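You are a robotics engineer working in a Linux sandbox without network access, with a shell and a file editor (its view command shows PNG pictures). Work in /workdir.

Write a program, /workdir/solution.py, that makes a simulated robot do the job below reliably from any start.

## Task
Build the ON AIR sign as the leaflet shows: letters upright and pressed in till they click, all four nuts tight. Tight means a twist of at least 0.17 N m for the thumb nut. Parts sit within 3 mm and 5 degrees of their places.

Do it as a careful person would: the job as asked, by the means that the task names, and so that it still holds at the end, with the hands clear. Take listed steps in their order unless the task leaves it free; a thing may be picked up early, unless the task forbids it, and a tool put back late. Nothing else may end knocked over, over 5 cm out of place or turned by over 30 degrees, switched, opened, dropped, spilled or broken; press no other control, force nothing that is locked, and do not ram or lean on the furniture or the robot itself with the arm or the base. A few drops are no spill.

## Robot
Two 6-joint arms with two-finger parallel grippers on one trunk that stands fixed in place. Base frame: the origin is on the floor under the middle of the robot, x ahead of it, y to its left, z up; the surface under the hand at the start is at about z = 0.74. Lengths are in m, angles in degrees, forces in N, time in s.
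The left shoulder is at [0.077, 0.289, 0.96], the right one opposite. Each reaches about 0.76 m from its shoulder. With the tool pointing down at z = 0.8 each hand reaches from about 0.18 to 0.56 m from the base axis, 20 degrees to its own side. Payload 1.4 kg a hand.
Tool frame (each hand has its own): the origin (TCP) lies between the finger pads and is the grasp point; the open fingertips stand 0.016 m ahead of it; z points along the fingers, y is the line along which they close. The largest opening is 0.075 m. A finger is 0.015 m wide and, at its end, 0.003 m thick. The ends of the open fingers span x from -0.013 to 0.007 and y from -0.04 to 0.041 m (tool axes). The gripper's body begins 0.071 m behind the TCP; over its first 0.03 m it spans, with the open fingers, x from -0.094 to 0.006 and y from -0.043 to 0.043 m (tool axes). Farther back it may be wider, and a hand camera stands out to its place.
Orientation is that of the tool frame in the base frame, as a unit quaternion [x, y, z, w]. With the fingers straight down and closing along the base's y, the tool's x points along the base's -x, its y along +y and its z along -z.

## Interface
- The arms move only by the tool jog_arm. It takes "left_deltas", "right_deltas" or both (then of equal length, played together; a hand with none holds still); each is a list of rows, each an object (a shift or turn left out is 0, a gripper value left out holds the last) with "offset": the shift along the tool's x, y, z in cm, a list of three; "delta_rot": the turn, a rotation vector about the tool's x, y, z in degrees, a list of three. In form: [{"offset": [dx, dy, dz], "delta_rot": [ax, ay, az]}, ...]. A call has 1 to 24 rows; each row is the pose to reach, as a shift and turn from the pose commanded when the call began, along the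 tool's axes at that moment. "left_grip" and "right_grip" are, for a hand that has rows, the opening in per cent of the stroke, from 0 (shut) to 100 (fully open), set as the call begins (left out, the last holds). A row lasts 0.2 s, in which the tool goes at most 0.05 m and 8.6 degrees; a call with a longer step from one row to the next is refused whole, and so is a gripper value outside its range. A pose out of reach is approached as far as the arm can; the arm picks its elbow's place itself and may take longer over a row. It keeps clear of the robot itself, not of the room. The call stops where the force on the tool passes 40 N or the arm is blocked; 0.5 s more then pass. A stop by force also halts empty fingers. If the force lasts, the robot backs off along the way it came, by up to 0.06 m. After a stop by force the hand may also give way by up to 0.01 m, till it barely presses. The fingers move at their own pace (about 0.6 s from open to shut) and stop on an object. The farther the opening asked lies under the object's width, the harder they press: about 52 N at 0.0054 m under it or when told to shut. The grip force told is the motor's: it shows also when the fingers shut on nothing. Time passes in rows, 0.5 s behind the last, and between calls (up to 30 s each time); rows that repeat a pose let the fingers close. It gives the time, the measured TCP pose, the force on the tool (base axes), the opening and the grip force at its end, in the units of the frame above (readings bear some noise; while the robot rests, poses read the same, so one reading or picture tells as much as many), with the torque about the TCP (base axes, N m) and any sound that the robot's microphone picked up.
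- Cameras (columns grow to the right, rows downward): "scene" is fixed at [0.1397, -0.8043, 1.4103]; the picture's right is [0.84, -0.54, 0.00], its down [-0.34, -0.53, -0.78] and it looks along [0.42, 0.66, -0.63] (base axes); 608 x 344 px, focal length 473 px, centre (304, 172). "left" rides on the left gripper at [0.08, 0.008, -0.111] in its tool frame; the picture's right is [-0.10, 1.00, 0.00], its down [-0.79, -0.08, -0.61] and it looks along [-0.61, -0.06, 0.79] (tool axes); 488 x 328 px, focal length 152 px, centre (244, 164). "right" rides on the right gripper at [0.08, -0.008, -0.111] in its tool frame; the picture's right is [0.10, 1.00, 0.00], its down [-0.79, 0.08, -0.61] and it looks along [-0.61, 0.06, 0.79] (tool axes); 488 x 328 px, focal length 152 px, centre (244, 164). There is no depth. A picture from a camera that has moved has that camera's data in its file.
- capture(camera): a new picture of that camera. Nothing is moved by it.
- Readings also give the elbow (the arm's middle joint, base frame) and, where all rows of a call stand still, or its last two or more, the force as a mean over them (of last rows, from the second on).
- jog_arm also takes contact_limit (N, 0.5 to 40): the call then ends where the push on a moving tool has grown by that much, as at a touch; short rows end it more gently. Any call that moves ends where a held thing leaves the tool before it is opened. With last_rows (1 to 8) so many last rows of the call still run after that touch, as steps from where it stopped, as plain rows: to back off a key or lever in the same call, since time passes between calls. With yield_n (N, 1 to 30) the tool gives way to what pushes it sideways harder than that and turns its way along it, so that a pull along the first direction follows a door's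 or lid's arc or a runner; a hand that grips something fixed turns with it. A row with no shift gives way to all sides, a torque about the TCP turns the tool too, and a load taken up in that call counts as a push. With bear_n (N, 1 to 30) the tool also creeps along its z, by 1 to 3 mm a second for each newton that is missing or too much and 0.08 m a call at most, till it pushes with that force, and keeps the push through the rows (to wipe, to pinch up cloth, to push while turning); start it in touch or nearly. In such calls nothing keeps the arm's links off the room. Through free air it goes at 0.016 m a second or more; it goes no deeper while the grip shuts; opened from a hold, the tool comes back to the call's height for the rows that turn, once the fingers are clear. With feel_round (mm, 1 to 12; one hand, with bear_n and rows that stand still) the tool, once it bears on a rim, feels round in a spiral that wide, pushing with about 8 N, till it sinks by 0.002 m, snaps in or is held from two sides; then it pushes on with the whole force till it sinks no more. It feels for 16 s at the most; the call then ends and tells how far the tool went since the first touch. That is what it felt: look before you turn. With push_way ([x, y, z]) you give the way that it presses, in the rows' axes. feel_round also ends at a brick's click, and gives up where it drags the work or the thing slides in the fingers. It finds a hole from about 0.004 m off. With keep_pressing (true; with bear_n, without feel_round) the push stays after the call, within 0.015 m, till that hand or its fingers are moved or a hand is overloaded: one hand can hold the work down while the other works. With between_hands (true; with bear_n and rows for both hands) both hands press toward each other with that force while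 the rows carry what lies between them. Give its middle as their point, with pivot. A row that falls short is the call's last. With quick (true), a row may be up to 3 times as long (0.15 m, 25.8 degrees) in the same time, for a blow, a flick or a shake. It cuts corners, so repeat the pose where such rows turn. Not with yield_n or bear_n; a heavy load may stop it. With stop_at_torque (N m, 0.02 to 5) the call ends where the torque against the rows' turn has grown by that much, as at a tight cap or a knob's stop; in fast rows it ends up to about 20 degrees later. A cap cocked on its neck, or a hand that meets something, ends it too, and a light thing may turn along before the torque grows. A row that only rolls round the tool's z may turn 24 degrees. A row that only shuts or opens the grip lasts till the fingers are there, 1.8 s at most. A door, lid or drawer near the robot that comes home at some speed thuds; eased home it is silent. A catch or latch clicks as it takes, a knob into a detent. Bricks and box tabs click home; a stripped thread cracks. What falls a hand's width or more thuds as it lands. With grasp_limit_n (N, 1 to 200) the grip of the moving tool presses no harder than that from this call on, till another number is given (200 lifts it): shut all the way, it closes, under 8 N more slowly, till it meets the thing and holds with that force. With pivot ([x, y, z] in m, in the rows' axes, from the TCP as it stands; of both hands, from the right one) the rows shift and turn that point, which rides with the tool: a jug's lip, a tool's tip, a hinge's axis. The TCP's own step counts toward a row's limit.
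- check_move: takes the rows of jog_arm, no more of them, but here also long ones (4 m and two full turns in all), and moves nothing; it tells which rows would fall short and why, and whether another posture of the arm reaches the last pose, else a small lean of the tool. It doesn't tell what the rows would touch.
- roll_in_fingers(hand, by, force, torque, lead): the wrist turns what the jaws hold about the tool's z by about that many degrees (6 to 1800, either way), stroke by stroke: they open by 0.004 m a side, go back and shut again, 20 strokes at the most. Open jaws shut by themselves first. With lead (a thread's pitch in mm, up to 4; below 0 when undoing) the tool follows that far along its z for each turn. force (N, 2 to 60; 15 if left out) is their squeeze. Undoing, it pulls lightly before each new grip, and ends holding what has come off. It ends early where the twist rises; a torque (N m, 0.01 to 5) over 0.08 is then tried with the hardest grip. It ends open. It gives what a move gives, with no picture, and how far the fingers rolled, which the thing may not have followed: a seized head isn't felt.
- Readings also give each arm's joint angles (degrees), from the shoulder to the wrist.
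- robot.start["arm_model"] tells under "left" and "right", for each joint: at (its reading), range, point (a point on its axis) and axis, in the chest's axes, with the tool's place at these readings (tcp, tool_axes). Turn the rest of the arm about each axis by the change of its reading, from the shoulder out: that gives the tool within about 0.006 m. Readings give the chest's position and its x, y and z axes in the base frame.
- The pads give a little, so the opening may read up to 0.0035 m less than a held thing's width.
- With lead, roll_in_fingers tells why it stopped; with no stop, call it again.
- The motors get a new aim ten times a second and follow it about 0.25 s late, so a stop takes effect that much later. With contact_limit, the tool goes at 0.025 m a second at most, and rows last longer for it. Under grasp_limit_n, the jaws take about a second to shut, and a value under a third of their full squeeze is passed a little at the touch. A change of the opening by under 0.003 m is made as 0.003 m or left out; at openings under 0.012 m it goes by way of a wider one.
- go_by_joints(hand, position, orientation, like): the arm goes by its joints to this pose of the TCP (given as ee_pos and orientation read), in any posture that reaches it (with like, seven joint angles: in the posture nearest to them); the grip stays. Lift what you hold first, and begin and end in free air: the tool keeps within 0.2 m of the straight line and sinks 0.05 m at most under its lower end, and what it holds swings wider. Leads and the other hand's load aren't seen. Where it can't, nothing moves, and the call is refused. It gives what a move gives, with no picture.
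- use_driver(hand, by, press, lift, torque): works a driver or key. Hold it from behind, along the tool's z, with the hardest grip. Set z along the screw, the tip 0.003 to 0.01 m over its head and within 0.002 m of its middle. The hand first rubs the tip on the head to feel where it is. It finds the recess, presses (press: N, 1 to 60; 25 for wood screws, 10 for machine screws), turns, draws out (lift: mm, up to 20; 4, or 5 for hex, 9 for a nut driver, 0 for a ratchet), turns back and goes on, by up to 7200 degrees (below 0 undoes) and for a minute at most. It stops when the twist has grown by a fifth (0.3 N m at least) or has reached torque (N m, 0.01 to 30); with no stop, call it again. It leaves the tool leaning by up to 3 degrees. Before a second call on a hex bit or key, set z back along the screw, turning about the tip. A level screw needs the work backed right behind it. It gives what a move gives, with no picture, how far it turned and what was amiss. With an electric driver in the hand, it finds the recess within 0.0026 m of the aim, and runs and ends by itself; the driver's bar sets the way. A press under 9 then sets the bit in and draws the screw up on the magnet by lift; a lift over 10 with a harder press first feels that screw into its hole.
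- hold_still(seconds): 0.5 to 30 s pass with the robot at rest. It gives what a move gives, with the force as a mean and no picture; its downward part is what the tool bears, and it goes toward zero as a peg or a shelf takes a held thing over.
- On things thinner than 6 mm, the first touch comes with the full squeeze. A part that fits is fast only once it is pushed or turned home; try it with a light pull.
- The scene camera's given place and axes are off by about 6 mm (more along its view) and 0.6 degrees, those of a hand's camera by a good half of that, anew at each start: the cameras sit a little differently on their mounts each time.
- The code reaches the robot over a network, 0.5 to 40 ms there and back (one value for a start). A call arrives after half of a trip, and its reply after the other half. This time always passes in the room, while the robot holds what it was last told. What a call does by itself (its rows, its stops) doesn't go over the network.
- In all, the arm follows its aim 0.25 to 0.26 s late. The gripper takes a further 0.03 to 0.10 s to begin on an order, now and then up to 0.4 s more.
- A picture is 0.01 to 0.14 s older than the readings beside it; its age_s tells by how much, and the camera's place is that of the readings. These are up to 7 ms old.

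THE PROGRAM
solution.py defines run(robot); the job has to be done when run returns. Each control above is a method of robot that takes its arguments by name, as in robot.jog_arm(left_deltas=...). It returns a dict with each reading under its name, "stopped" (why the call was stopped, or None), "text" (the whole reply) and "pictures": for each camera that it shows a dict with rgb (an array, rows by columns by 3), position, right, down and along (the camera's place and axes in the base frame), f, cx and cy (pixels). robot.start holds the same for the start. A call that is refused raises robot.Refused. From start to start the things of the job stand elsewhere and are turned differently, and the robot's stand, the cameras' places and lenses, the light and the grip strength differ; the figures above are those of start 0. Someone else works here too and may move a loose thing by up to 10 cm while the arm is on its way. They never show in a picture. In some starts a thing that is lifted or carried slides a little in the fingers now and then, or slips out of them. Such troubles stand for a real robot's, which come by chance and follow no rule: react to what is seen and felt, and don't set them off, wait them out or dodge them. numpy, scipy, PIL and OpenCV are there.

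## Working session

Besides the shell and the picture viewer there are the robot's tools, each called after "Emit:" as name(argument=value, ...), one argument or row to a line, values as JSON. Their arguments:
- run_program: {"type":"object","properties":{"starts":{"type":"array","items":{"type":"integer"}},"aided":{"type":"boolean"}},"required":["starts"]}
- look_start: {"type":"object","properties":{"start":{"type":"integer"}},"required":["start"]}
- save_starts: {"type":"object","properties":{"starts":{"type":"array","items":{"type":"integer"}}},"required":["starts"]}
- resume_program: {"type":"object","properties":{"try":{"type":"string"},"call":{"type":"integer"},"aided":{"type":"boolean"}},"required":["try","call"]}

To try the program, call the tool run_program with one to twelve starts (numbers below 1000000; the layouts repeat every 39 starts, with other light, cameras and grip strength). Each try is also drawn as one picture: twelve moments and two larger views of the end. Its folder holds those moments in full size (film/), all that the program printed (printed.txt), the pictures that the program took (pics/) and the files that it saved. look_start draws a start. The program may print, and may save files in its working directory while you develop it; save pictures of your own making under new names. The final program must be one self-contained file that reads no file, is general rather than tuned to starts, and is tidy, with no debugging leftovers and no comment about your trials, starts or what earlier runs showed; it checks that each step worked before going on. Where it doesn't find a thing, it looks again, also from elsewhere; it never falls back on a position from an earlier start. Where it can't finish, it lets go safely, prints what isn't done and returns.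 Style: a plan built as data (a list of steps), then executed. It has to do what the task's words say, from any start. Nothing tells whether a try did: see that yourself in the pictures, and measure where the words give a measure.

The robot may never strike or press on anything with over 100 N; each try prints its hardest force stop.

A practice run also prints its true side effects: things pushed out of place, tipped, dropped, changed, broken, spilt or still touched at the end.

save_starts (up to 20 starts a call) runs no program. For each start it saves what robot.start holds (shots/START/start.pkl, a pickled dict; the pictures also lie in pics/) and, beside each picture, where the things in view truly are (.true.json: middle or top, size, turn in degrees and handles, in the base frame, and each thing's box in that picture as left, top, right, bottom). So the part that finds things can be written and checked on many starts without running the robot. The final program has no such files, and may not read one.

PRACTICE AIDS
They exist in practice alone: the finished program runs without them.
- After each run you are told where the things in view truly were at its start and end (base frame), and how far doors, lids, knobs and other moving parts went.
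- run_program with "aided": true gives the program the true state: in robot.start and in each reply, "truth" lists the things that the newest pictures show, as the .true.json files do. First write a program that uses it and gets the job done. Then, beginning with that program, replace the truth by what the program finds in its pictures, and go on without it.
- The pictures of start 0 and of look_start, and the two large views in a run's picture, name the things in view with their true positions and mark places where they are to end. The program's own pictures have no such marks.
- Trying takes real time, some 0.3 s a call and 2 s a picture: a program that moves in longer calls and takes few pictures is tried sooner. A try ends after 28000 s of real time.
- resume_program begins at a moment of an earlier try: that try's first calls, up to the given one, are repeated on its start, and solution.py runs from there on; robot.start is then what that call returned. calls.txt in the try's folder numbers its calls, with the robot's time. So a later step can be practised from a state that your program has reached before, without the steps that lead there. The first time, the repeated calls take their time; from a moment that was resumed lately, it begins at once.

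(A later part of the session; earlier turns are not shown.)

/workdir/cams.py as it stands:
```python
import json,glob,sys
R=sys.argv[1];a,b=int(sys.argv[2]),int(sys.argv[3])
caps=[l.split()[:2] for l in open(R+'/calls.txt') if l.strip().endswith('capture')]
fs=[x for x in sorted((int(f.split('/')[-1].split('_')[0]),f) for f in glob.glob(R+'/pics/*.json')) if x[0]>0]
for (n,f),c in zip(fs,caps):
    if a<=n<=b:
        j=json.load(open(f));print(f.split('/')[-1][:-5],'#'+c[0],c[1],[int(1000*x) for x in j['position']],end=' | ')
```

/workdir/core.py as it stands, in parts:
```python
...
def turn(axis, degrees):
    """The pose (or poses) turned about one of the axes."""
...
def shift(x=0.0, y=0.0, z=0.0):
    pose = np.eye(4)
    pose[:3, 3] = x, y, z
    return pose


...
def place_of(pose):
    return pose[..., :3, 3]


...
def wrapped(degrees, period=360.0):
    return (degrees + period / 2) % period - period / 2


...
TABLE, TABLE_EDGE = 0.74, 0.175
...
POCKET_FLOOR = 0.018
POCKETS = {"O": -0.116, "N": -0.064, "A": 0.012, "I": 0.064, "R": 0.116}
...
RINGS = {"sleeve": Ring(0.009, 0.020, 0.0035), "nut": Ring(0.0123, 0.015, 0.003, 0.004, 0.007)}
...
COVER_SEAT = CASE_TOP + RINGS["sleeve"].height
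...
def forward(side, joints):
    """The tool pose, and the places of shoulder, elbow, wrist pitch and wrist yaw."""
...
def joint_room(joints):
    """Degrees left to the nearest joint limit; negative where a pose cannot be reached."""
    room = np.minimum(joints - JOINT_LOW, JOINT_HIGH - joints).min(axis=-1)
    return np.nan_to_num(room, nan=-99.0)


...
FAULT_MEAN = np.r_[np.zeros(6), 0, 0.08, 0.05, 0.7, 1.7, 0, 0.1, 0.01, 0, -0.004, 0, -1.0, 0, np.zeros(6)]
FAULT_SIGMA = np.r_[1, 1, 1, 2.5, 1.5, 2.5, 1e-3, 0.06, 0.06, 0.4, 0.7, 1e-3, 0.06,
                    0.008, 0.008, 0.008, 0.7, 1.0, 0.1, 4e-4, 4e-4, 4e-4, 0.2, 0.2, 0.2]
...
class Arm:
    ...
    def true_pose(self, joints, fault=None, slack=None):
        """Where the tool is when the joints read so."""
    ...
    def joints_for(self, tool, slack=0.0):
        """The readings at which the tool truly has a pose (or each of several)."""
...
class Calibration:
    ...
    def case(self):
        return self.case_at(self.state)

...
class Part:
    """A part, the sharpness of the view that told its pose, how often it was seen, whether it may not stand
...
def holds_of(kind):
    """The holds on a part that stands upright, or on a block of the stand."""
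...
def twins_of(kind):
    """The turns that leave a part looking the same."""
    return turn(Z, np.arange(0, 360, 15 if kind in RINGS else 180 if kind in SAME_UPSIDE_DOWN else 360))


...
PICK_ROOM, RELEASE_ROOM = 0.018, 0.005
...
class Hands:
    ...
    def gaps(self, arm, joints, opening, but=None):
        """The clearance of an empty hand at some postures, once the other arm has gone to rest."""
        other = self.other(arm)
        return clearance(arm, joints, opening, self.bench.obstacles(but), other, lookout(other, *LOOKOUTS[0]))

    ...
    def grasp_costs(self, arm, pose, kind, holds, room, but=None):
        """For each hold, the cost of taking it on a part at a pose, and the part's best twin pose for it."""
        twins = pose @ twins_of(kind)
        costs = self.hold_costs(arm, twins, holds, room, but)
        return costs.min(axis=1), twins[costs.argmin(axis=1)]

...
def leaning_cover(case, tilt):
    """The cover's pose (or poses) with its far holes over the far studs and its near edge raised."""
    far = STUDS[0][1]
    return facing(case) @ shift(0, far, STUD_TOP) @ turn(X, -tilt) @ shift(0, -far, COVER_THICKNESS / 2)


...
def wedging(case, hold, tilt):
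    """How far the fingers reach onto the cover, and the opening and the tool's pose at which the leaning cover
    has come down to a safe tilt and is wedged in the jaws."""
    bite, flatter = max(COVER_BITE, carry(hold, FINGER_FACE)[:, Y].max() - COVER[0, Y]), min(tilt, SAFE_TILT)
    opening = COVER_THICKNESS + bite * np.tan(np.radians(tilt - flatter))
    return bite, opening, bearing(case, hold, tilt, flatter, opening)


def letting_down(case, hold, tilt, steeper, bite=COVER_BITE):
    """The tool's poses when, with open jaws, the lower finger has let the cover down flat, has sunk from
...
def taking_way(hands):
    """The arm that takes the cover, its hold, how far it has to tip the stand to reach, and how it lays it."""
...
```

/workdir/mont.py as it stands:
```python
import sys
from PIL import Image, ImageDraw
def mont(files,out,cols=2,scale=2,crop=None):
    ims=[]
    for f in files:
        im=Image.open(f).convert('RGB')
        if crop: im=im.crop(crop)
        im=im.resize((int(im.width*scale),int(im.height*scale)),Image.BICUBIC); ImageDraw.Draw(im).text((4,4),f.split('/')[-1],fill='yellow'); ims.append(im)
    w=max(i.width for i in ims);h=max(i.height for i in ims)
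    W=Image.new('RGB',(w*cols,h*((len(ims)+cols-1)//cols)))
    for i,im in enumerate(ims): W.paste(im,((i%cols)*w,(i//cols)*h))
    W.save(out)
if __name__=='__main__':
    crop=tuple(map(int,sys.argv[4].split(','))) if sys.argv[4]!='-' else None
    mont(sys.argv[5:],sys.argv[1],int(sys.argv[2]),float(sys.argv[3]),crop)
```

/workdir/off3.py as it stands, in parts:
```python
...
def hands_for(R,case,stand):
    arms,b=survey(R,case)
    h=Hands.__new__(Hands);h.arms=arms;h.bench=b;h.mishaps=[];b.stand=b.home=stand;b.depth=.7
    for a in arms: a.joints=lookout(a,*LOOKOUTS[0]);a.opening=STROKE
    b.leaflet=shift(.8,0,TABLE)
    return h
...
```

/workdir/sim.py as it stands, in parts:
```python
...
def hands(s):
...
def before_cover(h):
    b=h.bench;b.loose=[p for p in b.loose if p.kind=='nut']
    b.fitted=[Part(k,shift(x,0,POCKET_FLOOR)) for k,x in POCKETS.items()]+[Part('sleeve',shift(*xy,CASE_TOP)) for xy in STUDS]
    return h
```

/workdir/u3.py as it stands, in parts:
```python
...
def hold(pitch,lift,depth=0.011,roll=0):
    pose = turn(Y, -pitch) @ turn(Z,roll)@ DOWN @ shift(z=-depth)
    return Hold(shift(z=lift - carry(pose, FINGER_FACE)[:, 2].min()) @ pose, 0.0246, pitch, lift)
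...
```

View /workdir/runs/098_start255/film.png

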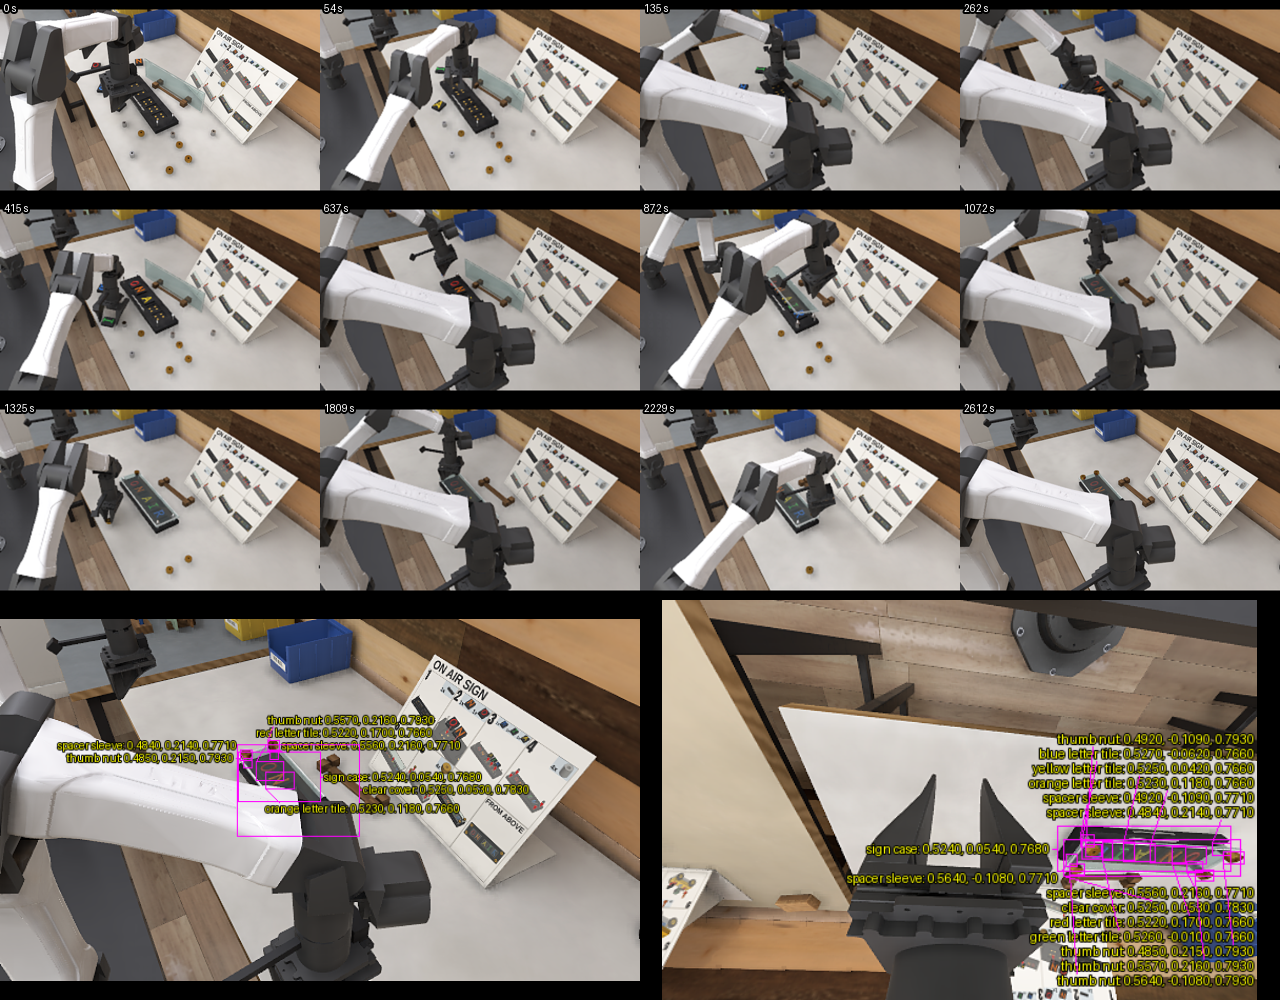

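```bash
cd /workdir && sed -n 500,600p runs/098_start255/calls.txt | sed 's/ s jog_arm//; s/ s capture/ C/' | tr '\n' '|'; python3 cams.py runs/098_start255 530 562; cat > probe.py <<'E'
def run(robot):
    s=robot.start
    print([l for l in s['text'].split('\n') if not l.startswith(('chest','right_'))])
    r=robot.capture(camera='right')
    for t in r['truth']:
        if t['name'] in('clear cover','sign case'): print(t['name'],t['centre'],t['yaw'],t['tilt'],t['foot_top_z'])
E
cp probe.py solution.py
```

```text
500 813.6|501 815.2|502 816.7|503 821.0|504 825.4|505 825.4 C|506 827.0|507 828.9|508 829.8|509 834.2|510 835.3|511 836.6|512 840.6|513 840.6 C|514 841.9|515 843.5|516 843.5 C|517 844.8|518 846.1|519 850.0|520 851.2|521 852.9|522 856.7|523 856.7 C|524 858.0|525 859.5|526 860.7|527 862.0|528 865.7|529 867.1|530 870.4|531 870.5 C|532 871.7|533 873.5|534 874.6|535 875.9|536 879.3|537 880.6|538 884.6|539 884.6 C|540 885.9|541 887.4|542 888.3|543 892.2|544 893.4|545 894.7|546 899.1|547 899.1 C|548 900.4|549 902.1|550 902.2 C|551 903.3|552 907.6|553 908.7|554 910.5|555 914.0|556 914.1 C|557 915.3|558 917.1|559 917.1 C|560 918.2|561 921.7|562 922.9|563 924.6|564 928.0|565 928.0 C|566 929.3|567 930.8|568 930.8 C|569 932.1|570 933.6|571 937.0|572 938.1|573 939.9|574 943.6|575 943.6 C|576 944.9|577 946.6|578 946.7 C|579 947.8|580 951.5|581 952.6|582 954.0|583 957.7|584 957.8 C|585 959.0|586 960.8|587 960.8 C|588 962.1|589 963.6|590 964.7|591 966.3|592 967.4|593 968.9|594 969.8|595 973.0|596 973.0 C|597 976.9|598 978.0|599 979.1|600 980.2|533_right #485 784.7 [402, -115, 930] | 541_right #493 794.9 [408, -114, 917] | 546_right #498 808.2 [470, -147, 994] | 553_right #505 825.4 [404, 22, 959] | 562_right #513 840.6 [403, -60, 996] | 
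```

Emit:
resume_program(
  try="runs/098_start255",
  call=517,
  aided=true,
)

```text
start 255: the program ran to its end; ended at 845 s after 1 calls; force stops 0; side effects: ns cover is still touched; picture: runs/100_start255/film.png
truly, at the start (base frame, m): sign case middle [0.525, 0.054, 0.768], turned -90.0 degrees; spacer sleeve middle [0.524, -0.168, 0.75], turned 24.0 degrees; spacer sleeve middle [0.35, -0.171, 0.75], turned 48.0 degrees; spacer sleeve middle [0.668, -0.238, 0.75], turned 23.0 degrees; spacer sleeve middle [0.384, -0.024, 0.75], turned 43.0 degrees; clear cover middle [0.653, 0.049, 0.802], turned -75.0 degrees; red letter tile middle [0.418, 0.438, 0.749], turned -31.0 degrees; orange letter tile middle [0.637, 0.359, 0.749], turned 158.0 degrees; yellow letter tile middle [0.407, 0.089, 0.749], turned -62.0 degrees; green letter tile middle [0.52, 0.337, 0.749], turned 53.0 degrees; blue letter tile middle [0.386, 0.241, 0.749], turned 142.0 degrees; thumb nut middle [0.521, -0.219, 0.747], turned -156.0 degrees; thumb nut middle [0.434, -0.29, 0.747], turned -105.0 degrees; thumb nut middle [0.422, -0.099, 0.747], turned 88.0 degrees; thumb nut middle [0.515, -0.286, 0.747], turned -61.0 degrees; cover stand middle [0.653, 0.049, 0.752], turned -75.0 degrees
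truly, at the end (base frame, m): sign case middle [0.526, 0.054, 0.768], turned -89.0 degrees; spacer sleeve middle [0.564, -0.108, 0.771], turned -35.0 degrees; spacer sleeve middle [0.488, 0.215, 0.771], turned 87.0 degrees; spacer sleeve middle [0.491, -0.109, 0.771], turned 25.0 degrees; spacer sleeve middle [0.56, 0.216, 0.771], turned -32.0 degrees; clear cover middle [0.522, 0.056, 0.826], turned -89.0 degrees; red letter tile middle [0.525, 0.17, 0.766], turned -89.0 degrees; orange letter tile middle [0.525, 0.118, 0.766], turned 91.0 degrees; yellow letter tile middle [0.526, 0.042, 0.766], turned -89.0 degrees; green letter tile middle [0.526, -0.01, 0.766], turned -89.0 degrees; blue letter tile middle [0.527, -0.062, 0.766], turned -90.0 degrees; thumb nut middle [0.521, -0.219, 0.747], turned -156.0 degrees; thumb nut middle [0.434, -0.29, 0.747], turned -105.0 degrees; thumb nut middle [0.422, -0.099, 0.747], turned 88.0 degrees; thumb nut middle [0.515, -0.286, 0.747], turned -61.0 degrees; cover stand middle [0.677, 0.046, 0.752], turned -83.0 degrees
['time_s: 844.8', 'left_ee_pos: [0.4641, 0.133, 0.8461]', 'left_orientation: [0.695, 0.32, 0.046, 0.642]', 'left_wrist_force: [0.1, 0.3, -4.7]', 'left_ft_torque: [0.18, 0.11, 0.03]', 'left_gripper_width: 0.0043', 'left_grip_force: 59.7', 'left_joint angles: [9.0, 40.6, 0.0, 146.1, -80.9, 38.9, -81.8]', 'left_elbow: [0.2501, 0.2699, 1.16]', "left joints allow a turn about the tool's z of: [30.0, -200.0]"]
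sign case [0.526, 0.054, 0.768] -89.0 0 [0.74, 0.797]
clear cover [0.522, 0.056, 0.826] -89.0 158 [0.803, 0.849]
```

Emit:
resume_program(
  try="runs/098_start255",
  call=518,
  aided=true,
)

```text
start 255: the program ran to its end; ended at 846 s after 1 calls; force stops 0; side effects: ns cover is still touched; picture: runs/101_start255/film.png
truly, at the start (base frame, m): sign case middle [0.525, 0.054, 0.768], turned -90.0 degrees; spacer sleeve middle [0.524, -0.168, 0.75], turned 24.0 degrees; spacer sleeve middle [0.35, -0.171, 0.75], turned 48.0 degrees; spacer sleeve middle [0.668, -0.238, 0.75], turned 23.0 degrees; spacer sleeve middle [0.384, -0.024, 0.75], turned 43.0 degrees; clear cover middle [0.653, 0.049, 0.802], turned -75.0 degrees; red letter tile middle [0.418, 0.438, 0.749], turned -31.0 degrees; orange letter tile middle [0.637, 0.359, 0.749], turned 158.0 degrees; yellow letter tile middle [0.407, 0.089, 0.749], turned -62.0 degrees; green letter tile middle [0.52, 0.337, 0.749], turned 53.0 degrees; blue letter tile middle [0.386, 0.241, 0.749], turned 142.0 degrees; thumb nut middle [0.521, -0.219, 0.747], turned -156.0 degrees; thumb nut middle [0.434, -0.29, 0.747], turned -105.0 degrees; thumb nut middle [0.422, -0.099, 0.747], turned 88.0 degrees; thumb nut middle [0.515, -0.286, 0.747], turned -61.0 degrees; cover stand middle [0.653, 0.049, 0.752], turned -75.0 degrees
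truly, at the end (base frame, m): sign case middle [0.526, 0.054, 0.768], turned -89.0 degrees; spacer sleeve middle [0.564, -0.108, 0.771], turned -35.0 degrees; spacer sleeve middle [0.488, 0.215, 0.771], turned 87.0 degrees; spacer sleeve middle [0.491, -0.109, 0.771], turned 25.0 degrees; spacer sleeve middle [0.56, 0.216, 0.771], turned -32.0 degrees; clear cover middle [0.525, 0.055, 0.817], turned -90.0 degrees; red letter tile middle [0.525, 0.17, 0.766], turned -89.0 degrees; orange letter tile middle [0.525, 0.118, 0.766], turned 91.0 degrees; yellow letter tile middle [0.526, 0.042, 0.766], turned -89.0 degrees; green letter tile middle [0.526, -0.01, 0.766], turned -89.0 degrees; blue letter tile middle [0.527, -0.062, 0.766], turned -90.0 degrees; thumb nut middle [0.521, -0.219, 0.747], turned -156.0 degrees; thumb nut middle [0.434, -0.29, 0.747], turned -105.0 degrees; thumb nut middle [0.422, -0.099, 0.747], turned 88.0 degrees; thumb nut middle [0.515, -0.286, 0.747], turned -61.0 degrees; cover stand middle [0.677, 0.046, 0.752], turned -83.0 degrees
['time_s: 846.1', 'left_ee_pos: [0.4671, 0.1322, 0.8356]', 'left_orientation: [0.697, 0.311, 0.053, 0.644]', 'left_wrist_force: [-1.1, 0.7, -0.8]', 'left_ft_torque: [0.17, 0.18, 0.03]', 'left_gripper_width: 0.004', 'left_grip_force: 59.7', 'left_joint angles: [9.0, 44.4, 0.0, 144.7, -83.6, 38.7, -82.8]', 'left_elbow: [0.2621, 0.2679, 1.149]', 'left hand out of reach, approached as far as the arm can: row 4 (row 4: joint 4 at its end (1 is at the shoulder); short by 0.007 m and 1.0 degrees)', "left joints allow a turn about the tool's z of: [10.0, -200.0]"]
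sign case [0.526, 0.054, 0.768] -89.0 0 [0.74, 0.797]
clear cover [0.525, 0.055, 0.817] -90.0 159 [0.794, 0.84]
```

```bash
cd /workdir && cp sol_final_b.py solution.py && cat sim.py lay.py | head -70; ls *.py | tr '\n' ' '
```

```text
"""offline Hands from a true layout"""
from core import *
from lay import layout
import types
np.set_printoptions(precision=1,suppress=True,linewidth=220)
NAMES=dict(zip('ONAIR',['red letter tile','orange letter tile','yellow letter tile','green letter tile','blue letter tile']))|{'sleeve':'spacer sleeve','nut':'thumb nut'}
def P(t): return shift(*t['centre'][:2],TABLE)@turn(Z,t['yaw'])
def hands(s):
    st={}
    for n in SIDES: st|={n+'_orientation':[0,1,0,0],n+'_ee_pos':[.3,.3*SIDES[n],.95],n+'_gripper_width':.075,n+'_grip_force':0,n+'_wrist_force':[0,0,0],n+'_ft_torque':[0,0,0]}
    h=Hands(types.SimpleNamespace(start=st));b=h.bench;L=layout(s)
    for a in h.arms: a.joints=lookout(a,*LOOKOUTS[0])
    b.case=P(L['sign case'][0]);b.stand=P(L['clear cover'][0])
    b.loose=[Part(k,P(t),1,2) for k,n in NAMES.items() for t in L[n]]
    b.depth=max([p.pose[0,3] for p in b.loose]+[carry(b.stand,COVER)[:,0].max()])
    b.bare=np.mgrid[.2:.7:.02,-.55:.55:.02].reshape(2,-1).T
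    return h
def before_cover(h):
    b=h.bench;b.loose=[p for p in b.loose if p.kind=='nut']
    b.fitted=[Part(k,shift(x,0,POCKET_FLOOR)) for k,x in POCKETS.items()]+[Part('sleeve',shift(*xy,CASE_TOP)) for xy in STUDS]
    return h
import json,numpy as np
def layout(s):
    T={}
    for c in ['scene','left','right']:
        for t in json.load(open(f'/workdir/shots/{s}/pics/000_{c}.true.json'))['things']:
            T[(t['name'],tuple(t['centre']))]=t
    by={}
    for (n,c),t in T.items(): by.setdefault(n,[]).append(t)
    return by
if __name__=='__main__':
  B={'L':np.array([.06,.3]),'R':np.array([.06,-.3])}
  def rr(p): return np.linalg.norm(np.array(p[:2])-B['L']),np.linalg.norm(np.array(p[:2])-B['R'])
  f=lambda p:'%2.0f/%2.0f'%tuple(100*x for x in rr(p))
  m=lambda p:'%2.0f%s'%(100*min(rr(p)),'LR'[int(np.argmin(rr(p)))])
  for s in range(39):
    by=layout(s);c=by['sign case'][0];a=np.radians(c['yaw']);u=np.array([np.cos(a),np.sin(a)]);v=np.array([-u[1],u[0]]);C=np.array(c['centre'][:2])
    print('%2d'%s,'%4.0f'%c['yaw'],'pock',' '.join(f(C+u*x) for x in[-.117,-.067,.017,.067,.117]),'| stud',' '.join(m(C+u*x+v*y) for x in[-.163,.163] for y in[-.038,.038]),'| tile',' '.join(m(by[k+' letter tile'][0]['centre']) for k in['red','orange','yellow','green','blue']),'| slv',' '.join(m(t['centre']) for t in by['spacer sleeve']),'| nut',' '.join(m(t['centre']) for t in by['thumb nut']),'| cov',f(by['clear cover'][0]['centre']))
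a1.py build.py c0.py c1.py c2.py c3.py c4.py c5.py c6.py c7.py c8.py c9.py cams.py core.py core_old.py cv1.py dbg.py dev.py ds.py e1.py e10.py e11.py e12.py e2.py e3.py e4.py e5.py e6.py e7.py e8.py e9.py ed.py f1.py g0.py g1.py g2.py g3.py g4.py g5.py g6.py k0.py kin.py lay.py mkshots.py mont.py n1.py n2.py off1.py off2.py off3.py pic.py pk.py pk2.py probe.py q1.py q2.py q3.py q4.py r1.py r2.py r3.py r4.py r5.py rp.py s0.py sim.py sol_071.py sol_079.py sol_086.py sol_088.py sol_089.py sol_final_a.py sol_final_b.py solution.py t1.py t10.py t2.py t3.py t4.py t5.py t6.py t7.py t8.py t9.py t_ed.py t_h.py tab.py tv.py u1.py u10.py u11.py u12.py u13.py u14.py u15.py u16.py u17.py u18.py u19.py u2.py u20.py u21.py u22.py u23.py u24.py u25.py u26.py u3.py u4.py u5.py u6.py u7.py u8.py u9.py w1.py w10.py w11.py w12.py w13.py w2.py w3.py w4.py w5.py w6.py w7.py w8.py w8b.py w9.py w9b.py wrap.py x1.py x10.py x11.py x12.py x13.py x2.py x3.py x4.py x5.py x6.py x7.py x8.py x9.py xc.py xl.py xr.py xs.py y1.py z1.py z10.py z11.py z12.py z13.py z14.py z15.py z16.py z17.py z18.py z19.py z2.py z20.py z21.py z22.py z23.py z24.py z25.py z26.py z27.py z28.py z29.py z3.py z30.py z31.py z32.py z33.py z34.py z35.py z36.py z37.py z38.py z39.py z4.py z40.py z41.py z42.py z43.py z44.py z45.py z46.py z47.py z48.py z49.py z5.py z50.py z51.py z52.py z53.py z54.py z6.py z7.py z8.py z9.py 
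```

```bash
cd /workdir && cat > v1.py <<'E'
from sim import *
import sys
for s in range(39):
    h=before_cover(hands(s))
    try: arm,hold,lean,(tilt,steeper)=taking_way(h)
    except Setback as e: print(s,e);continue
    j=arm.joints_for(leaning_cover(h.bench.case,tilt)@hold)
    w=arm.joints_for(wedging(h.bench.case,hold,tilt)[-1])
    rest=arm.joints_for(np.array(letting_down(h.bench.case,hold,tilt,steeper)))
    print(s,arm.name[0],'lean',lean,'tilt',tilt,steeper,'x %.2f'%hold[0,3],j,'room %.1f'%joint_room(j),'wedged %.1f'%joint_room(w),joint_room(rest))
E
time python3 v1.py
```

```text
0 r lean 20 tilt 20 12 x -0.02 [ 28.9  40.8 146.2 -77.  105.2  99.7] room 11.0 wedged 8.1 [12.6 10.8 13.3]
1 l lean 0 tilt 28 12 x 0.00 [ 64.6  24.9 139.7 -22.4 143.4 -43.1] room 34.6 wedged 33.9 [35.3 35.2 36.3]
2 r lean 8 tilt 28 12 x 0.02 [ 64.6  41.2 110.9  46.1 154.5   5.2] room 23.5 wedged 23.9 [23.3 23.3 34. ]
3 l lean 4 tilt 20 12 x -0.02 [ 62.3  39.4 138.4 -64.3 127.4 -66.7] room 23.7 wedged 21.5 [24.3 22.6 37.8]
4 l lean 0 tilt 28 12 x 0.00 [ 67.2  23.9 144.2 -35.3 137.1 -49.4] room 30.8 wedged 30.3 [31.1 31.1 33.8]
5 r lean 0 tilt 32 12 x 0.00 [ 66.4  17.8 144.9 -18.3 139.1 -42.6] room 30.1 wedged 29.0 [29.9 29.8 33.7]
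6 l lean 20 tilt 20 0 x 0.00 [ 47.5  46.5 134.5 -73.9 105.1 105.9] room 12.1 wedged 11.9 [12.4 12.4 10.4]
7 l lean 8 tilt 24 12 x -0.02 [ 47.   33.1 153.8 -76.2 103.6 -71.5] room 11.8 wedged 6.8 [11.2  8.9 22.4]
8 l lean 0 tilt 24 12 x -0.02 [ 68.6  38.3 126.1 -43.7 132.2 -58.1] room 31.4 wedged 30.7 [32.3 32.3 31.9]
9 r lean 8 tilt 20 12 x 0.00 [ 52.1  35.8 155.9 -76.3 128.5 -68.9] room 11.7 wedged 8.6 [12.6 10.3 20.3]
10 l lean 8 tilt 20 12 x -0.02 [ 50.3  40.7 143.8 -77.  107.7 -73.2] room 11.0 wedged 8.4 [12.1 10.3 30.9]
11 r lean 4 tilt 28 12 x -0.02 [ 67.4  23.  144.3 -30.9 142.3 -39. ] room 30.7 wedged 30.7 [30.4 30.4 33.3]
12 r lean 0 tilt 28 12 x 0.00 [ 65.8  22.5 146.9 -36.  137.5 -48.8] room 28.1 wedged 27.6 [28.3 28.4 31.6]
13 r lean 16 tilt 20 12 x -0.02 [ 22.9  43.2 143.6 -78.7  91.5  98. ] room 9.3 wedged 6.6 [11.   9.3 15.7]
14 l lean 4 tilt 20 0 x -0.06 [ 50.6  45.  132.8 -73.4  97.4 -74. ] room 14.6 wedged 12.5 [15.8 14.3 11. ]
15 r lean 4 tilt 24 12 x 0.00 [ 53.9  32.8 152.6 -73.6 111.8 -67.9] room 14.4 wedged 9.7 [13.5 11.3 23.6]
16 l lean 0 tilt 24 12 x -0.02 [ 54.7  32.8 152.5 -73.5 111.6 -68. ] room 14.5 wedged 9.8 [13.6 11.4 23.8]
17 l lean 4 tilt 24 12 x 0.00 [ 17.3  40.2 146.8 -76.3  75.8  97.5] room 11.7 wedged 7.1 [11.9 10.1 17.2]
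18 r lean 4 tilt 24 12 x -0.02 [ 55.7  32.6 155.  -76.6 107.  -69.9] room 11.4 wedged 6.4 [10.6  8.4 21.2]
19 r lean 12 tilt 20 0 x 0.04 [ 55.7  42.3 135.  -69.  114.8 -70.5] room 19.0 wedged 16.8 [19.9 18.3 16.5]
20 r lean 12 tilt 20 0 x 0.08 [  1.2  43.9 142.8 -72.7  24.2 -94.8] room 15.3 wedged 12.6 [16.9 15.3  9.7]
21 l lean 0 tilt 24 12 x -0.08 [  8.1  42.3 141.2 -74.6  37.3 -84.4] room 13.4 wedged 9.2 [13.8 12.2 28.1]
22 r lean 0 tilt 24 12 x 0.00 [ 63.4  35.2 142.1 -65.  115.  -66.3] room 23.0 wedged 19.3 [22.3 20.5 34.4]
23 r lean 20 tilt 20 12 x 0.02 [ 52.4  37.9 149.2 -75.6 120.2 -70.6] room 12.4 wedged 9.6 [13.4 11.4 26.5]
24 r lean 4 tilt 32 24 x -0.08 [ 78.6  45.9  94.1  -3.4 141.  -31.6] room 21.4 wedged 20.2 [22.  22.  26.6]
25 r lean 16 tilt 24 0 x 0.00 [ 35.9  29.8 157.6 -69.4 120.6 105.9] room 12.1 wedged 11.7 [12.6 12.6 10.2]
26 l lean 0 tilt 20 12 x -0.08 [ 40.1  47.1 133.1 -78.2  78.4 -76.4] room 9.8 wedged 7.5 [11.1  9.7 23.1]
27 l lean 0 tilt 28 12 x -0.02 [ 72.   32.3 129.4 -34.8 132.9 -51.3] room 28.0 wedged 26.9 [28.9 28.8 28.9]
28 l lean 4 tilt 24 12 x -0.02 [ 69.1  42.7 120.4 -49.7 120.2 -63.7] room 30.9 wedged 30.3 [31.8 31.8 31.3]
29 l lean 0 tilt 24 12 x -0.02 [ 62.3  32.  144.4 -58.2 126.8 -62.2] room 29.8 wedged 26.0 [28.5 26.6 32.9]
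30 l lean 12 tilt 20 12 x -0.02 [ 48.4  40.4 145.2 -77.9 108.7 -72.8] room 10.1 wedged 7.4 [11.2  9.4 29.8]
31 r lean 0 tilt 32 24 x 0.02 [ 65.5  13.7 154.  -33.9 131.1 -50.4] room 21.0 wedged 19.7 [20.9 20.8 31.9]
32 r lean 0 tilt 28 12 x 0.00 [ 65.2  42.7 108.4  52.  153.5  10.6] room 24.5 wedged 25.0 [24.1 24.1 34.8]
33 l lean 16 tilt 20 12 x -0.02 [ 29.6  43.  144.8 -79.7  90.3  97.7] room 8.3 wedged 5.5 [10.   8.3 16.2]
34 l lean 0 tilt 28 12 x 0.00 [ 53.5  21.3 163.5 -67.3 109.5 -68.8] room 11.5 wedged 10.8 [12.6 12.8 14.4]
35 r lean 16 tilt 32 12 x 0.00 [ 58.5  13.6 166.4 -60.7 112.  -59.6] room 8.6 wedged 7.6 [ 9.   9.1 11. ]
36 r lean 4 tilt 28 12 x -0.04 [ 60.6  16.8 153.8 -24.7 145.2 -39. ] room 21.2 wedged 20.8 [21.1 21.1 24.7]
37 r lean 12 tilt 20 0 x 0.00 [ 41.   37.3 150.9 -73.2 126.2 106.2] room 11.8 wedged 11.6 [12.3 12.3  9.8]
38 r lean 12 tilt 24 12 x -0.02 [ 42.1  33.3 154.1 -77.1  99.  -73.3] room 10.9 wedged 5.8 [10.4  8.2 22.1]
real	0m18.107s
user	0m15.902s
sys	0m0.436s
```

```bash
cd /workdir && python3 cams.py runs/098_start266 215 420 | tr '|' '\n' | awk '{printf "%s %s %s %s%s%s | ", $1,$2,$3,$4,$5,$6}' | cut -c1-3200
```

```text
218_left #186 336.9 [302,249,915] | 228_left #195 350.3 [303,248,871] | 230_left #197 355.0 [245,160,892] | 241_right #207 373.0 [260,0,916] | 250_right #215 384.6 [258,-1,875] | 252_right #217 389.0 [364,-263,908] | 259_right #224 398.5 [366,-262,906] | 268_right #232 411.0 [275,-213,923] | 280_right #243 425.8 [167,-2,929] | 287_left #250 438.8 [170,431,1038] | 289_left #252 441.3 [367,381,1008] | 291_left #254 443.5 [449,290,975] | 294_left #256 445.6 [419,197,1010] | 296_left #258 449.4 [357,180,1032] | 298_left #260 452.4 [302,108,1039] | 301_right #263 457.6 [181,-436,1036] | 303_right #265 460.1 [372,-382,1009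] | 305_right #267 462.2 [454,-294,975] | 307_right #269 464.2 [427,-201,1011] | 309_right #271 467.3 [367,-180,1032] | 312_right #273 470.2 [312,-114,1040] | 315_right #276 489.9 [168,-5,933] | 323_left #283 502.8 [226,453,1036] | 325_left #285 506.1 [370,396,1012] | 327_left #287 508.7 [471,311,962] | 329_left #289 511.2 [405,218,1002] | 331_left #291 514.7 [428,224,1030] | 333_left #293 518.8 [263,94,1038] | 337_right #296 523.9 [232,-457,1034] | 339_right #298 527.2 [372,-399,1016] | 341_right #300 529.9 [474,-315,963] | 343_right #302 532.3 [412,-223,999] | 345_right #304 535.9 [440,-221,1027] | 347_right #306 540.0 [268,-102,1037] | 351_left #309 560.6 [164,5,931] | 360_left #318 575.2 [160,8,895] | 362_left #320 579.4 [247,126,903] | 372_right #329 596.1 [261,-24,919] | 379_right #336 605.9 [260,-25,877] | 382_right #339 613.6 [327,-154,909] | 387_right #344 619.8 [329,-155,909] | 393_right #349 626.3 [341,-155,912] | 401_right #357 639.9 [272,-264,923] | 413_right #369 656.0 [224,-249,912] |     | 
```

```bash
cd /workdir && sed -n '241,250p;274,283p;307,319p' runs/098_start266/calls.txt | sed 's/ s jog_arm//; s/ s capture/ C/' | tr '\n' '|'; cat > probe.py <<'E'
def run(robot):
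    s=robot.start
    print([l for l in s['text'].split('\n') if not l.startswith(('chest','left'))])
    r=robot.capture(camera='right');robot.capture(camera='scene');robot.capture(camera='left')
    for t in r['truth']:
        if t['name'] in('blue letter tile','sign case'): print(t['name'],t['centre'],t['yaw'],t['tilt'],t['foot_top_z'])
E
cp probe.py solution.py; P=runs/098_start266/pics; python3 mont.py m.png 3 1 - $P/280_right.png $P/315_right.png $P/351_left.png $P/360_left.png
```

```text
241 424.6|242 425.8|243 425.8 C|244 428.0|245 429.8|246 431.7|247 433.4|248 437.0|249 438.8|250 438.8 C|274 473.5|275 489.9|276 489.9 C|277 492.0|278 493.7|279 495.7|280 497.4|281 501.0|282 502.7|283 502.8 C|307 543.3|308 560.5|309 560.6 C|310 563.2|311 565.0|312 567.1|313 568.3|314 570.4|315 571.6|316 573.5|317 575.1|318 575.2 C|319 579.4|
```

View /workdir/m.png

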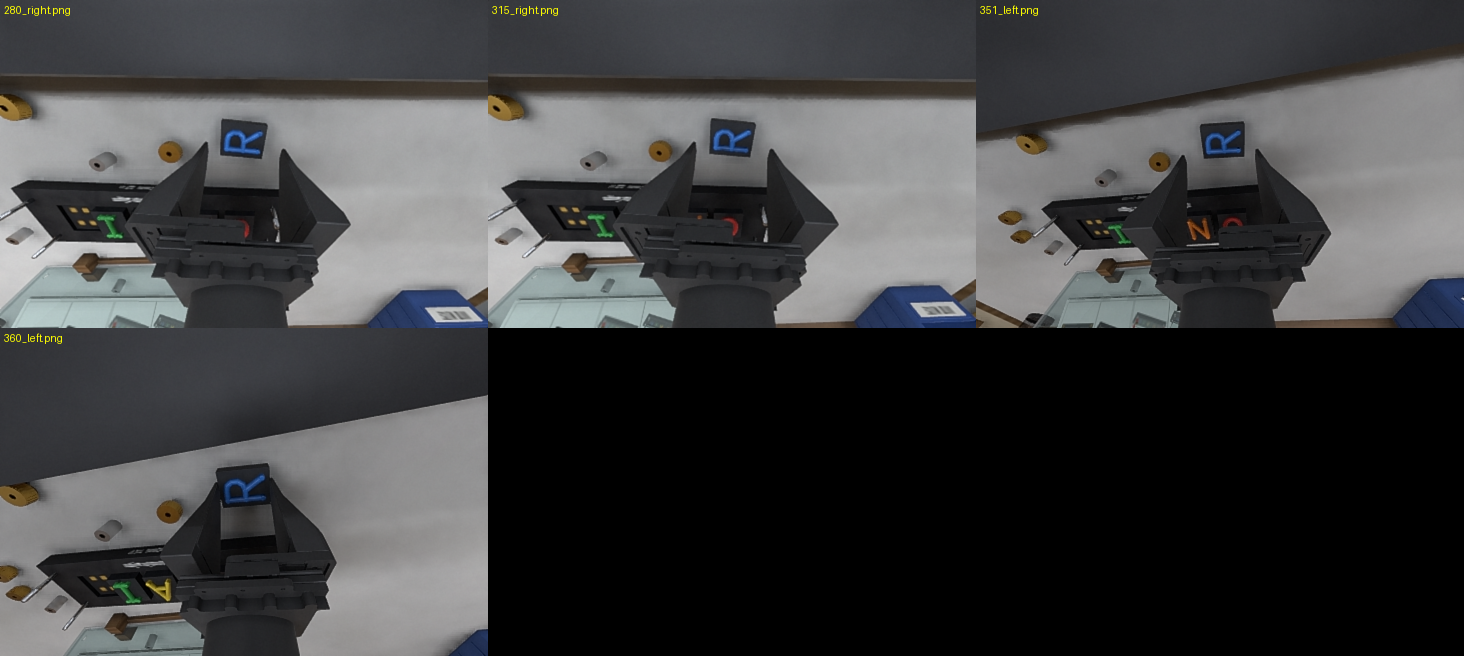

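```bash
cd /workdir && cp sol_final_b.py solution.py && cat > v2.py <<'E'
from sim import *
import core,sys
rng=np.random.default_rng(0)
sets={'old':core.PITCHES,'new':(0,-5,5,-10,10,-13,-17,17,-21,-25,25,-33,33,-40,40,46,49)}
for s in range(39):
    h=hands(s);b=h.bench
    for kind in ('sleeve','nut'):
        if kind=='nut': before_cover(h);b.cover=shift(z=COVER_SEAT+.0025);b.cover_in_stand=False
        else:
            b.loose=[p for p in b.loose if p.kind in RINGS];b.fitted=[Part(k,shift(x,0,POCKET_FLOOR)) for k,x in POCKETS.items()]
        for p in [p for p in b.loose if p.kind==kind and p.pose[0,3]<.25]:
            out={k:[] for k in sets}
            for trial in range(8):
                for a in h.arms: a.fault=FAULT_MEAN+.7*FAULT_SIGMA*rng.standard_normal(len(FAULT_MEAN))
                pose=shift(*rng.normal(0,.002,2))@p.pose
                for k,v in sets.items():
                    core.PITCHES=v
                    out[k].append(min(h.grasp_costs(a,pose,kind,holds_of(kind),PICK_ROOM,p)[0].min() for a in h.arms))
            if max(out['old'])>4: print(s,kind,1000*p.pose[:2,3],'case %.3f'%b.case[0,3],np.array(out['old']),np.array(out['new']),flush=True)
E
time python3 v2.py
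```

```text
5 sleeve [ 185. -357.] case 0.355 [inf 0.2 inf 0.1 0.1 0.1 7.5 0.1] [inf 0.2 inf 0.1 0.1 0.1 7.5 0. ]
31 nut [ 185. -387.] case 0.350 [7.  0.2 0.1 0.1 0.1 0.  0.  0. ] [7.  0.2 0.1 0.1 0.1 0.  0.  0. ]
32 nut [ 192. -242.] case 0.350 [inf 0.1 inf 0.  inf inf 0.1 5.1] [ inf  0.1  inf  0.  11.4  7.1  0.1  0.2]
real	0m16.831s
user	0m15.851s
sys	0m0.251s
```

```bash
cd /workdir && cat > v3.py <<'E'
from sim import *
import core,sys
rng=np.random.default_rng(0)
core.PITCHES=(0,-5,5,-10,10,-13,-17,17,-21,-25,25,-33,33,-40,40,46,49)
def best(h,p,pose):
    out=[]
    for a in h.arms:
        for hold in holds_of(p.kind):
            tools=pose@twins_of('nut')@hold.pose;j=a.joints_for(tools);ok=joint_room(j)>2
            if ok.any():
                g=h.gaps(a,j[ok],hold.width+PICK_ROOM,p);out.append((round(1000*g.max(),1),a.name[0],hold.pitch,int(wrapped(15*np.flatnonzero(ok)[g.argmax()]))))
    return max(out)
for s,kind,cov in ((5,'sleeve',0),(31,'nut',1),(32,'nut',1),(32,'nut',0),(32,'sleeve',0)):
    h=hands(s);b=h.bench
    if kind=='nut':
        before_cover(h)
        if cov: b.cover=shift(z=COVER_SEAT+.0025);b.cover_in_stand=False
    else:
        b.loose=[p for p in b.loose if p.kind in RINGS];b.fitted=[Part(k,shift(x,0,POCKET_FLOOR)) for k,x in POCKETS.items()]
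    p=min((p for p in b.loose if p.kind==kind),key=lambda p:p.pose[0,3]);r=[]
    for trial in range(16):
        for a in h.arms: a.fault=FAULT_MEAN+.7*FAULT_SIGMA*rng.standard_normal(len(FAULT_MEAN))
        r.append(best(h,p,shift(*rng.normal(0,.002,2))@p.pose))
    print(s,kind,cov,1000*p.pose[:2,3],1000*b.case[:2,3],[tuple(map(str,x)) and ' '.join(map(str,x)) for x in sorted(r)[:9]],flush=True)
from off3 import hands_for
h=hands_for('runs/098_start266',shift(.35,-.12,TABLE)@turn(Z,-93),shift(.486,-.203,TABLE)@turn(Z,-89));b=h.bench
b.cover=shift(z=COVER_SEAT+.0025);b.cover_in_stand=False
p=Part('nut',shift(.2021,-.2413,TABLE));print(best(h,p,p.pose))
a=h.arms[1];j=a.joints_for(p.pose@holds_of('nut')[3].pose);print('true-read',1000*place_of(a.true_pose(j)-forward(-1,j)[0]))
E
time python3 v3.py
```

```text
5 sleeve 0 [ 185. -357.] [355. -85.] ['-3.5 r -33 60', '-1.8 r -33 60', '-0.6 r -33 60', '-0.1 r -25 60', '0.3 r -25 60', '0.7 r -33 60', '4.4 r -25 60', '4.4 r -25 60', '4.6 r -25 60']
31 nut 1 [ 185. -387.] [350. -62.] ['-4.3 r -33 -120', '2.3 r -25 -105', '2.8 r -25 -120', '3.2 r -40 -150', '4.2 r -25 -120', '4.4 r -25 -120', '5.0 r -25 -120', '5.0 r -25 -120', '5.0 r -21 -120']
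32 nut 1 [ 192. -242.] [ 350. -120.] ['-6.7 r -25 -60', '-3.8 r -17 -75', '-2.6 r -17 -45', '-2.1 r -17 -60', '-1.0 r -17 -75', '-1.0 r -17 -60', '-1.0 r -17 -30', '-0.3 r -13 -60', '1.2 r -13 -75']
32 nut 0 [ 192. -242.] [ 350. -120.] ['-3.1 r -21 -60', '-3.1 r -21 -60', '-0.7 l -25 -30', '2.2 r -25 -45', '3.2 r -25 -45', '4.1 r -25 -45', '5.0 l -21 -30', '5.0 r -21 -45', '5.0 r -21 -45']
32 sleeve 0 [ 194. -376.] [ 350. -120.] ['4.1 r -33 45', '7.5 r -25 15', '7.5 r -25 45', '7.5 r -25 45', '7.5 r -21 30', '7.5 r -21 45', '7.5 r -21 45', '7.5 r -17 15', '7.5 r -17 45']
(np.float64(4.6), 'r', -13, -15)
true-read [14.8  0.7  0.1]
real	0m18.061s
user	0m17.346s
sys	0m0.128s
```

```bash
cd /workdir && python3 - <<'E'
import glob,re,collections
rows=[]
for f in sorted(glob.glob('runs/08[89]_*/log.txt')):
    L=[l for l in open(f) if l.startswith(('LOOK','TOUCH','LOWER','PICK','====='))]
    cur=[]
    for l in L:
        if l.startswith(('PICK','=====')): cur=[]
        elif l.startswith('LOWER'):
            looks=[x for x in cur if x.startswith('LOOK')];t=[x for x in cur if x.startswith('TOUCH')]
            kind=t[0].split()[2] if t else '?'
            v=[float(x) for x in re.findall(r'-?\d+\.?\d*',l.split(']')[0])]
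            rows.append((kind if kind in('sleeve','nut') else 'tile',len(t)-1,sum(x.startswith('LOOK case') for x in looks)/max(len(looks),1),(v[0]**2+v[1]**2)**.5,f[5:17]));cur=[]
        else: cur.append(l)
import numpy as np
for k in('tile','sleeve','nut'):
    r=[x for x in rows if x[0]==k];p=np.array([x[1] for x in r]);s=np.array([x[2] for x in r]);d=np.array([x[3] for x in r])
    print(k,len(r),'pecks',np.bincount(p),'seen<.5:',(s<.5).sum(),'mean pecks seen/blind',p[s>=.5].mean(),p[s<.5].mean() if (s<.5).any() else None,'final offset pct',np.percentile(d,[50,90,99,100]).round(1))
    print('   ',[(x[1],round(x[2],1),round(x[3],1),x[4]) for x in r if x[1]>=7 or x[3]>4])
E
```

```text
tile 121 pecks [ 0 70 37 10  3  0  0  1] seen<.5: 1 mean pecks seen/blind 1.6 1.0 final offset pct [0.8 1.6 2.4 2.9]
    [(7, 1.0, 2.9, '088_start200')]
sleeve 96 pecks [ 0 59 19  9  1  3  1  1  1  1  0  1] seen<.5: 3 mean pecks seen/blind 1.881720430107527 3.0 final offset pct [1.  2.  3.2 3.3]
    [(9, 1.0, 1.3, '088_start201'), (8, 1.0, 1.4, '089_start213'), (11, 1.0, 3.3, '089_start216'), (7, 0.1, 3.2, '089_start221')]
nut 96 pecks [ 0 50 25 12  1  3  3  1  0  1] seen<.5: 2 mean pecks seen/blind 1.946808510638298 3.0 final offset pct [0.9 2.  2.8 4.4]
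    [(7, 1.0, 1.5, '088_start204'), (9, 1.0, 1.7, '088_start206'), (1, 1.0, 4.4, '089_start216')]
```

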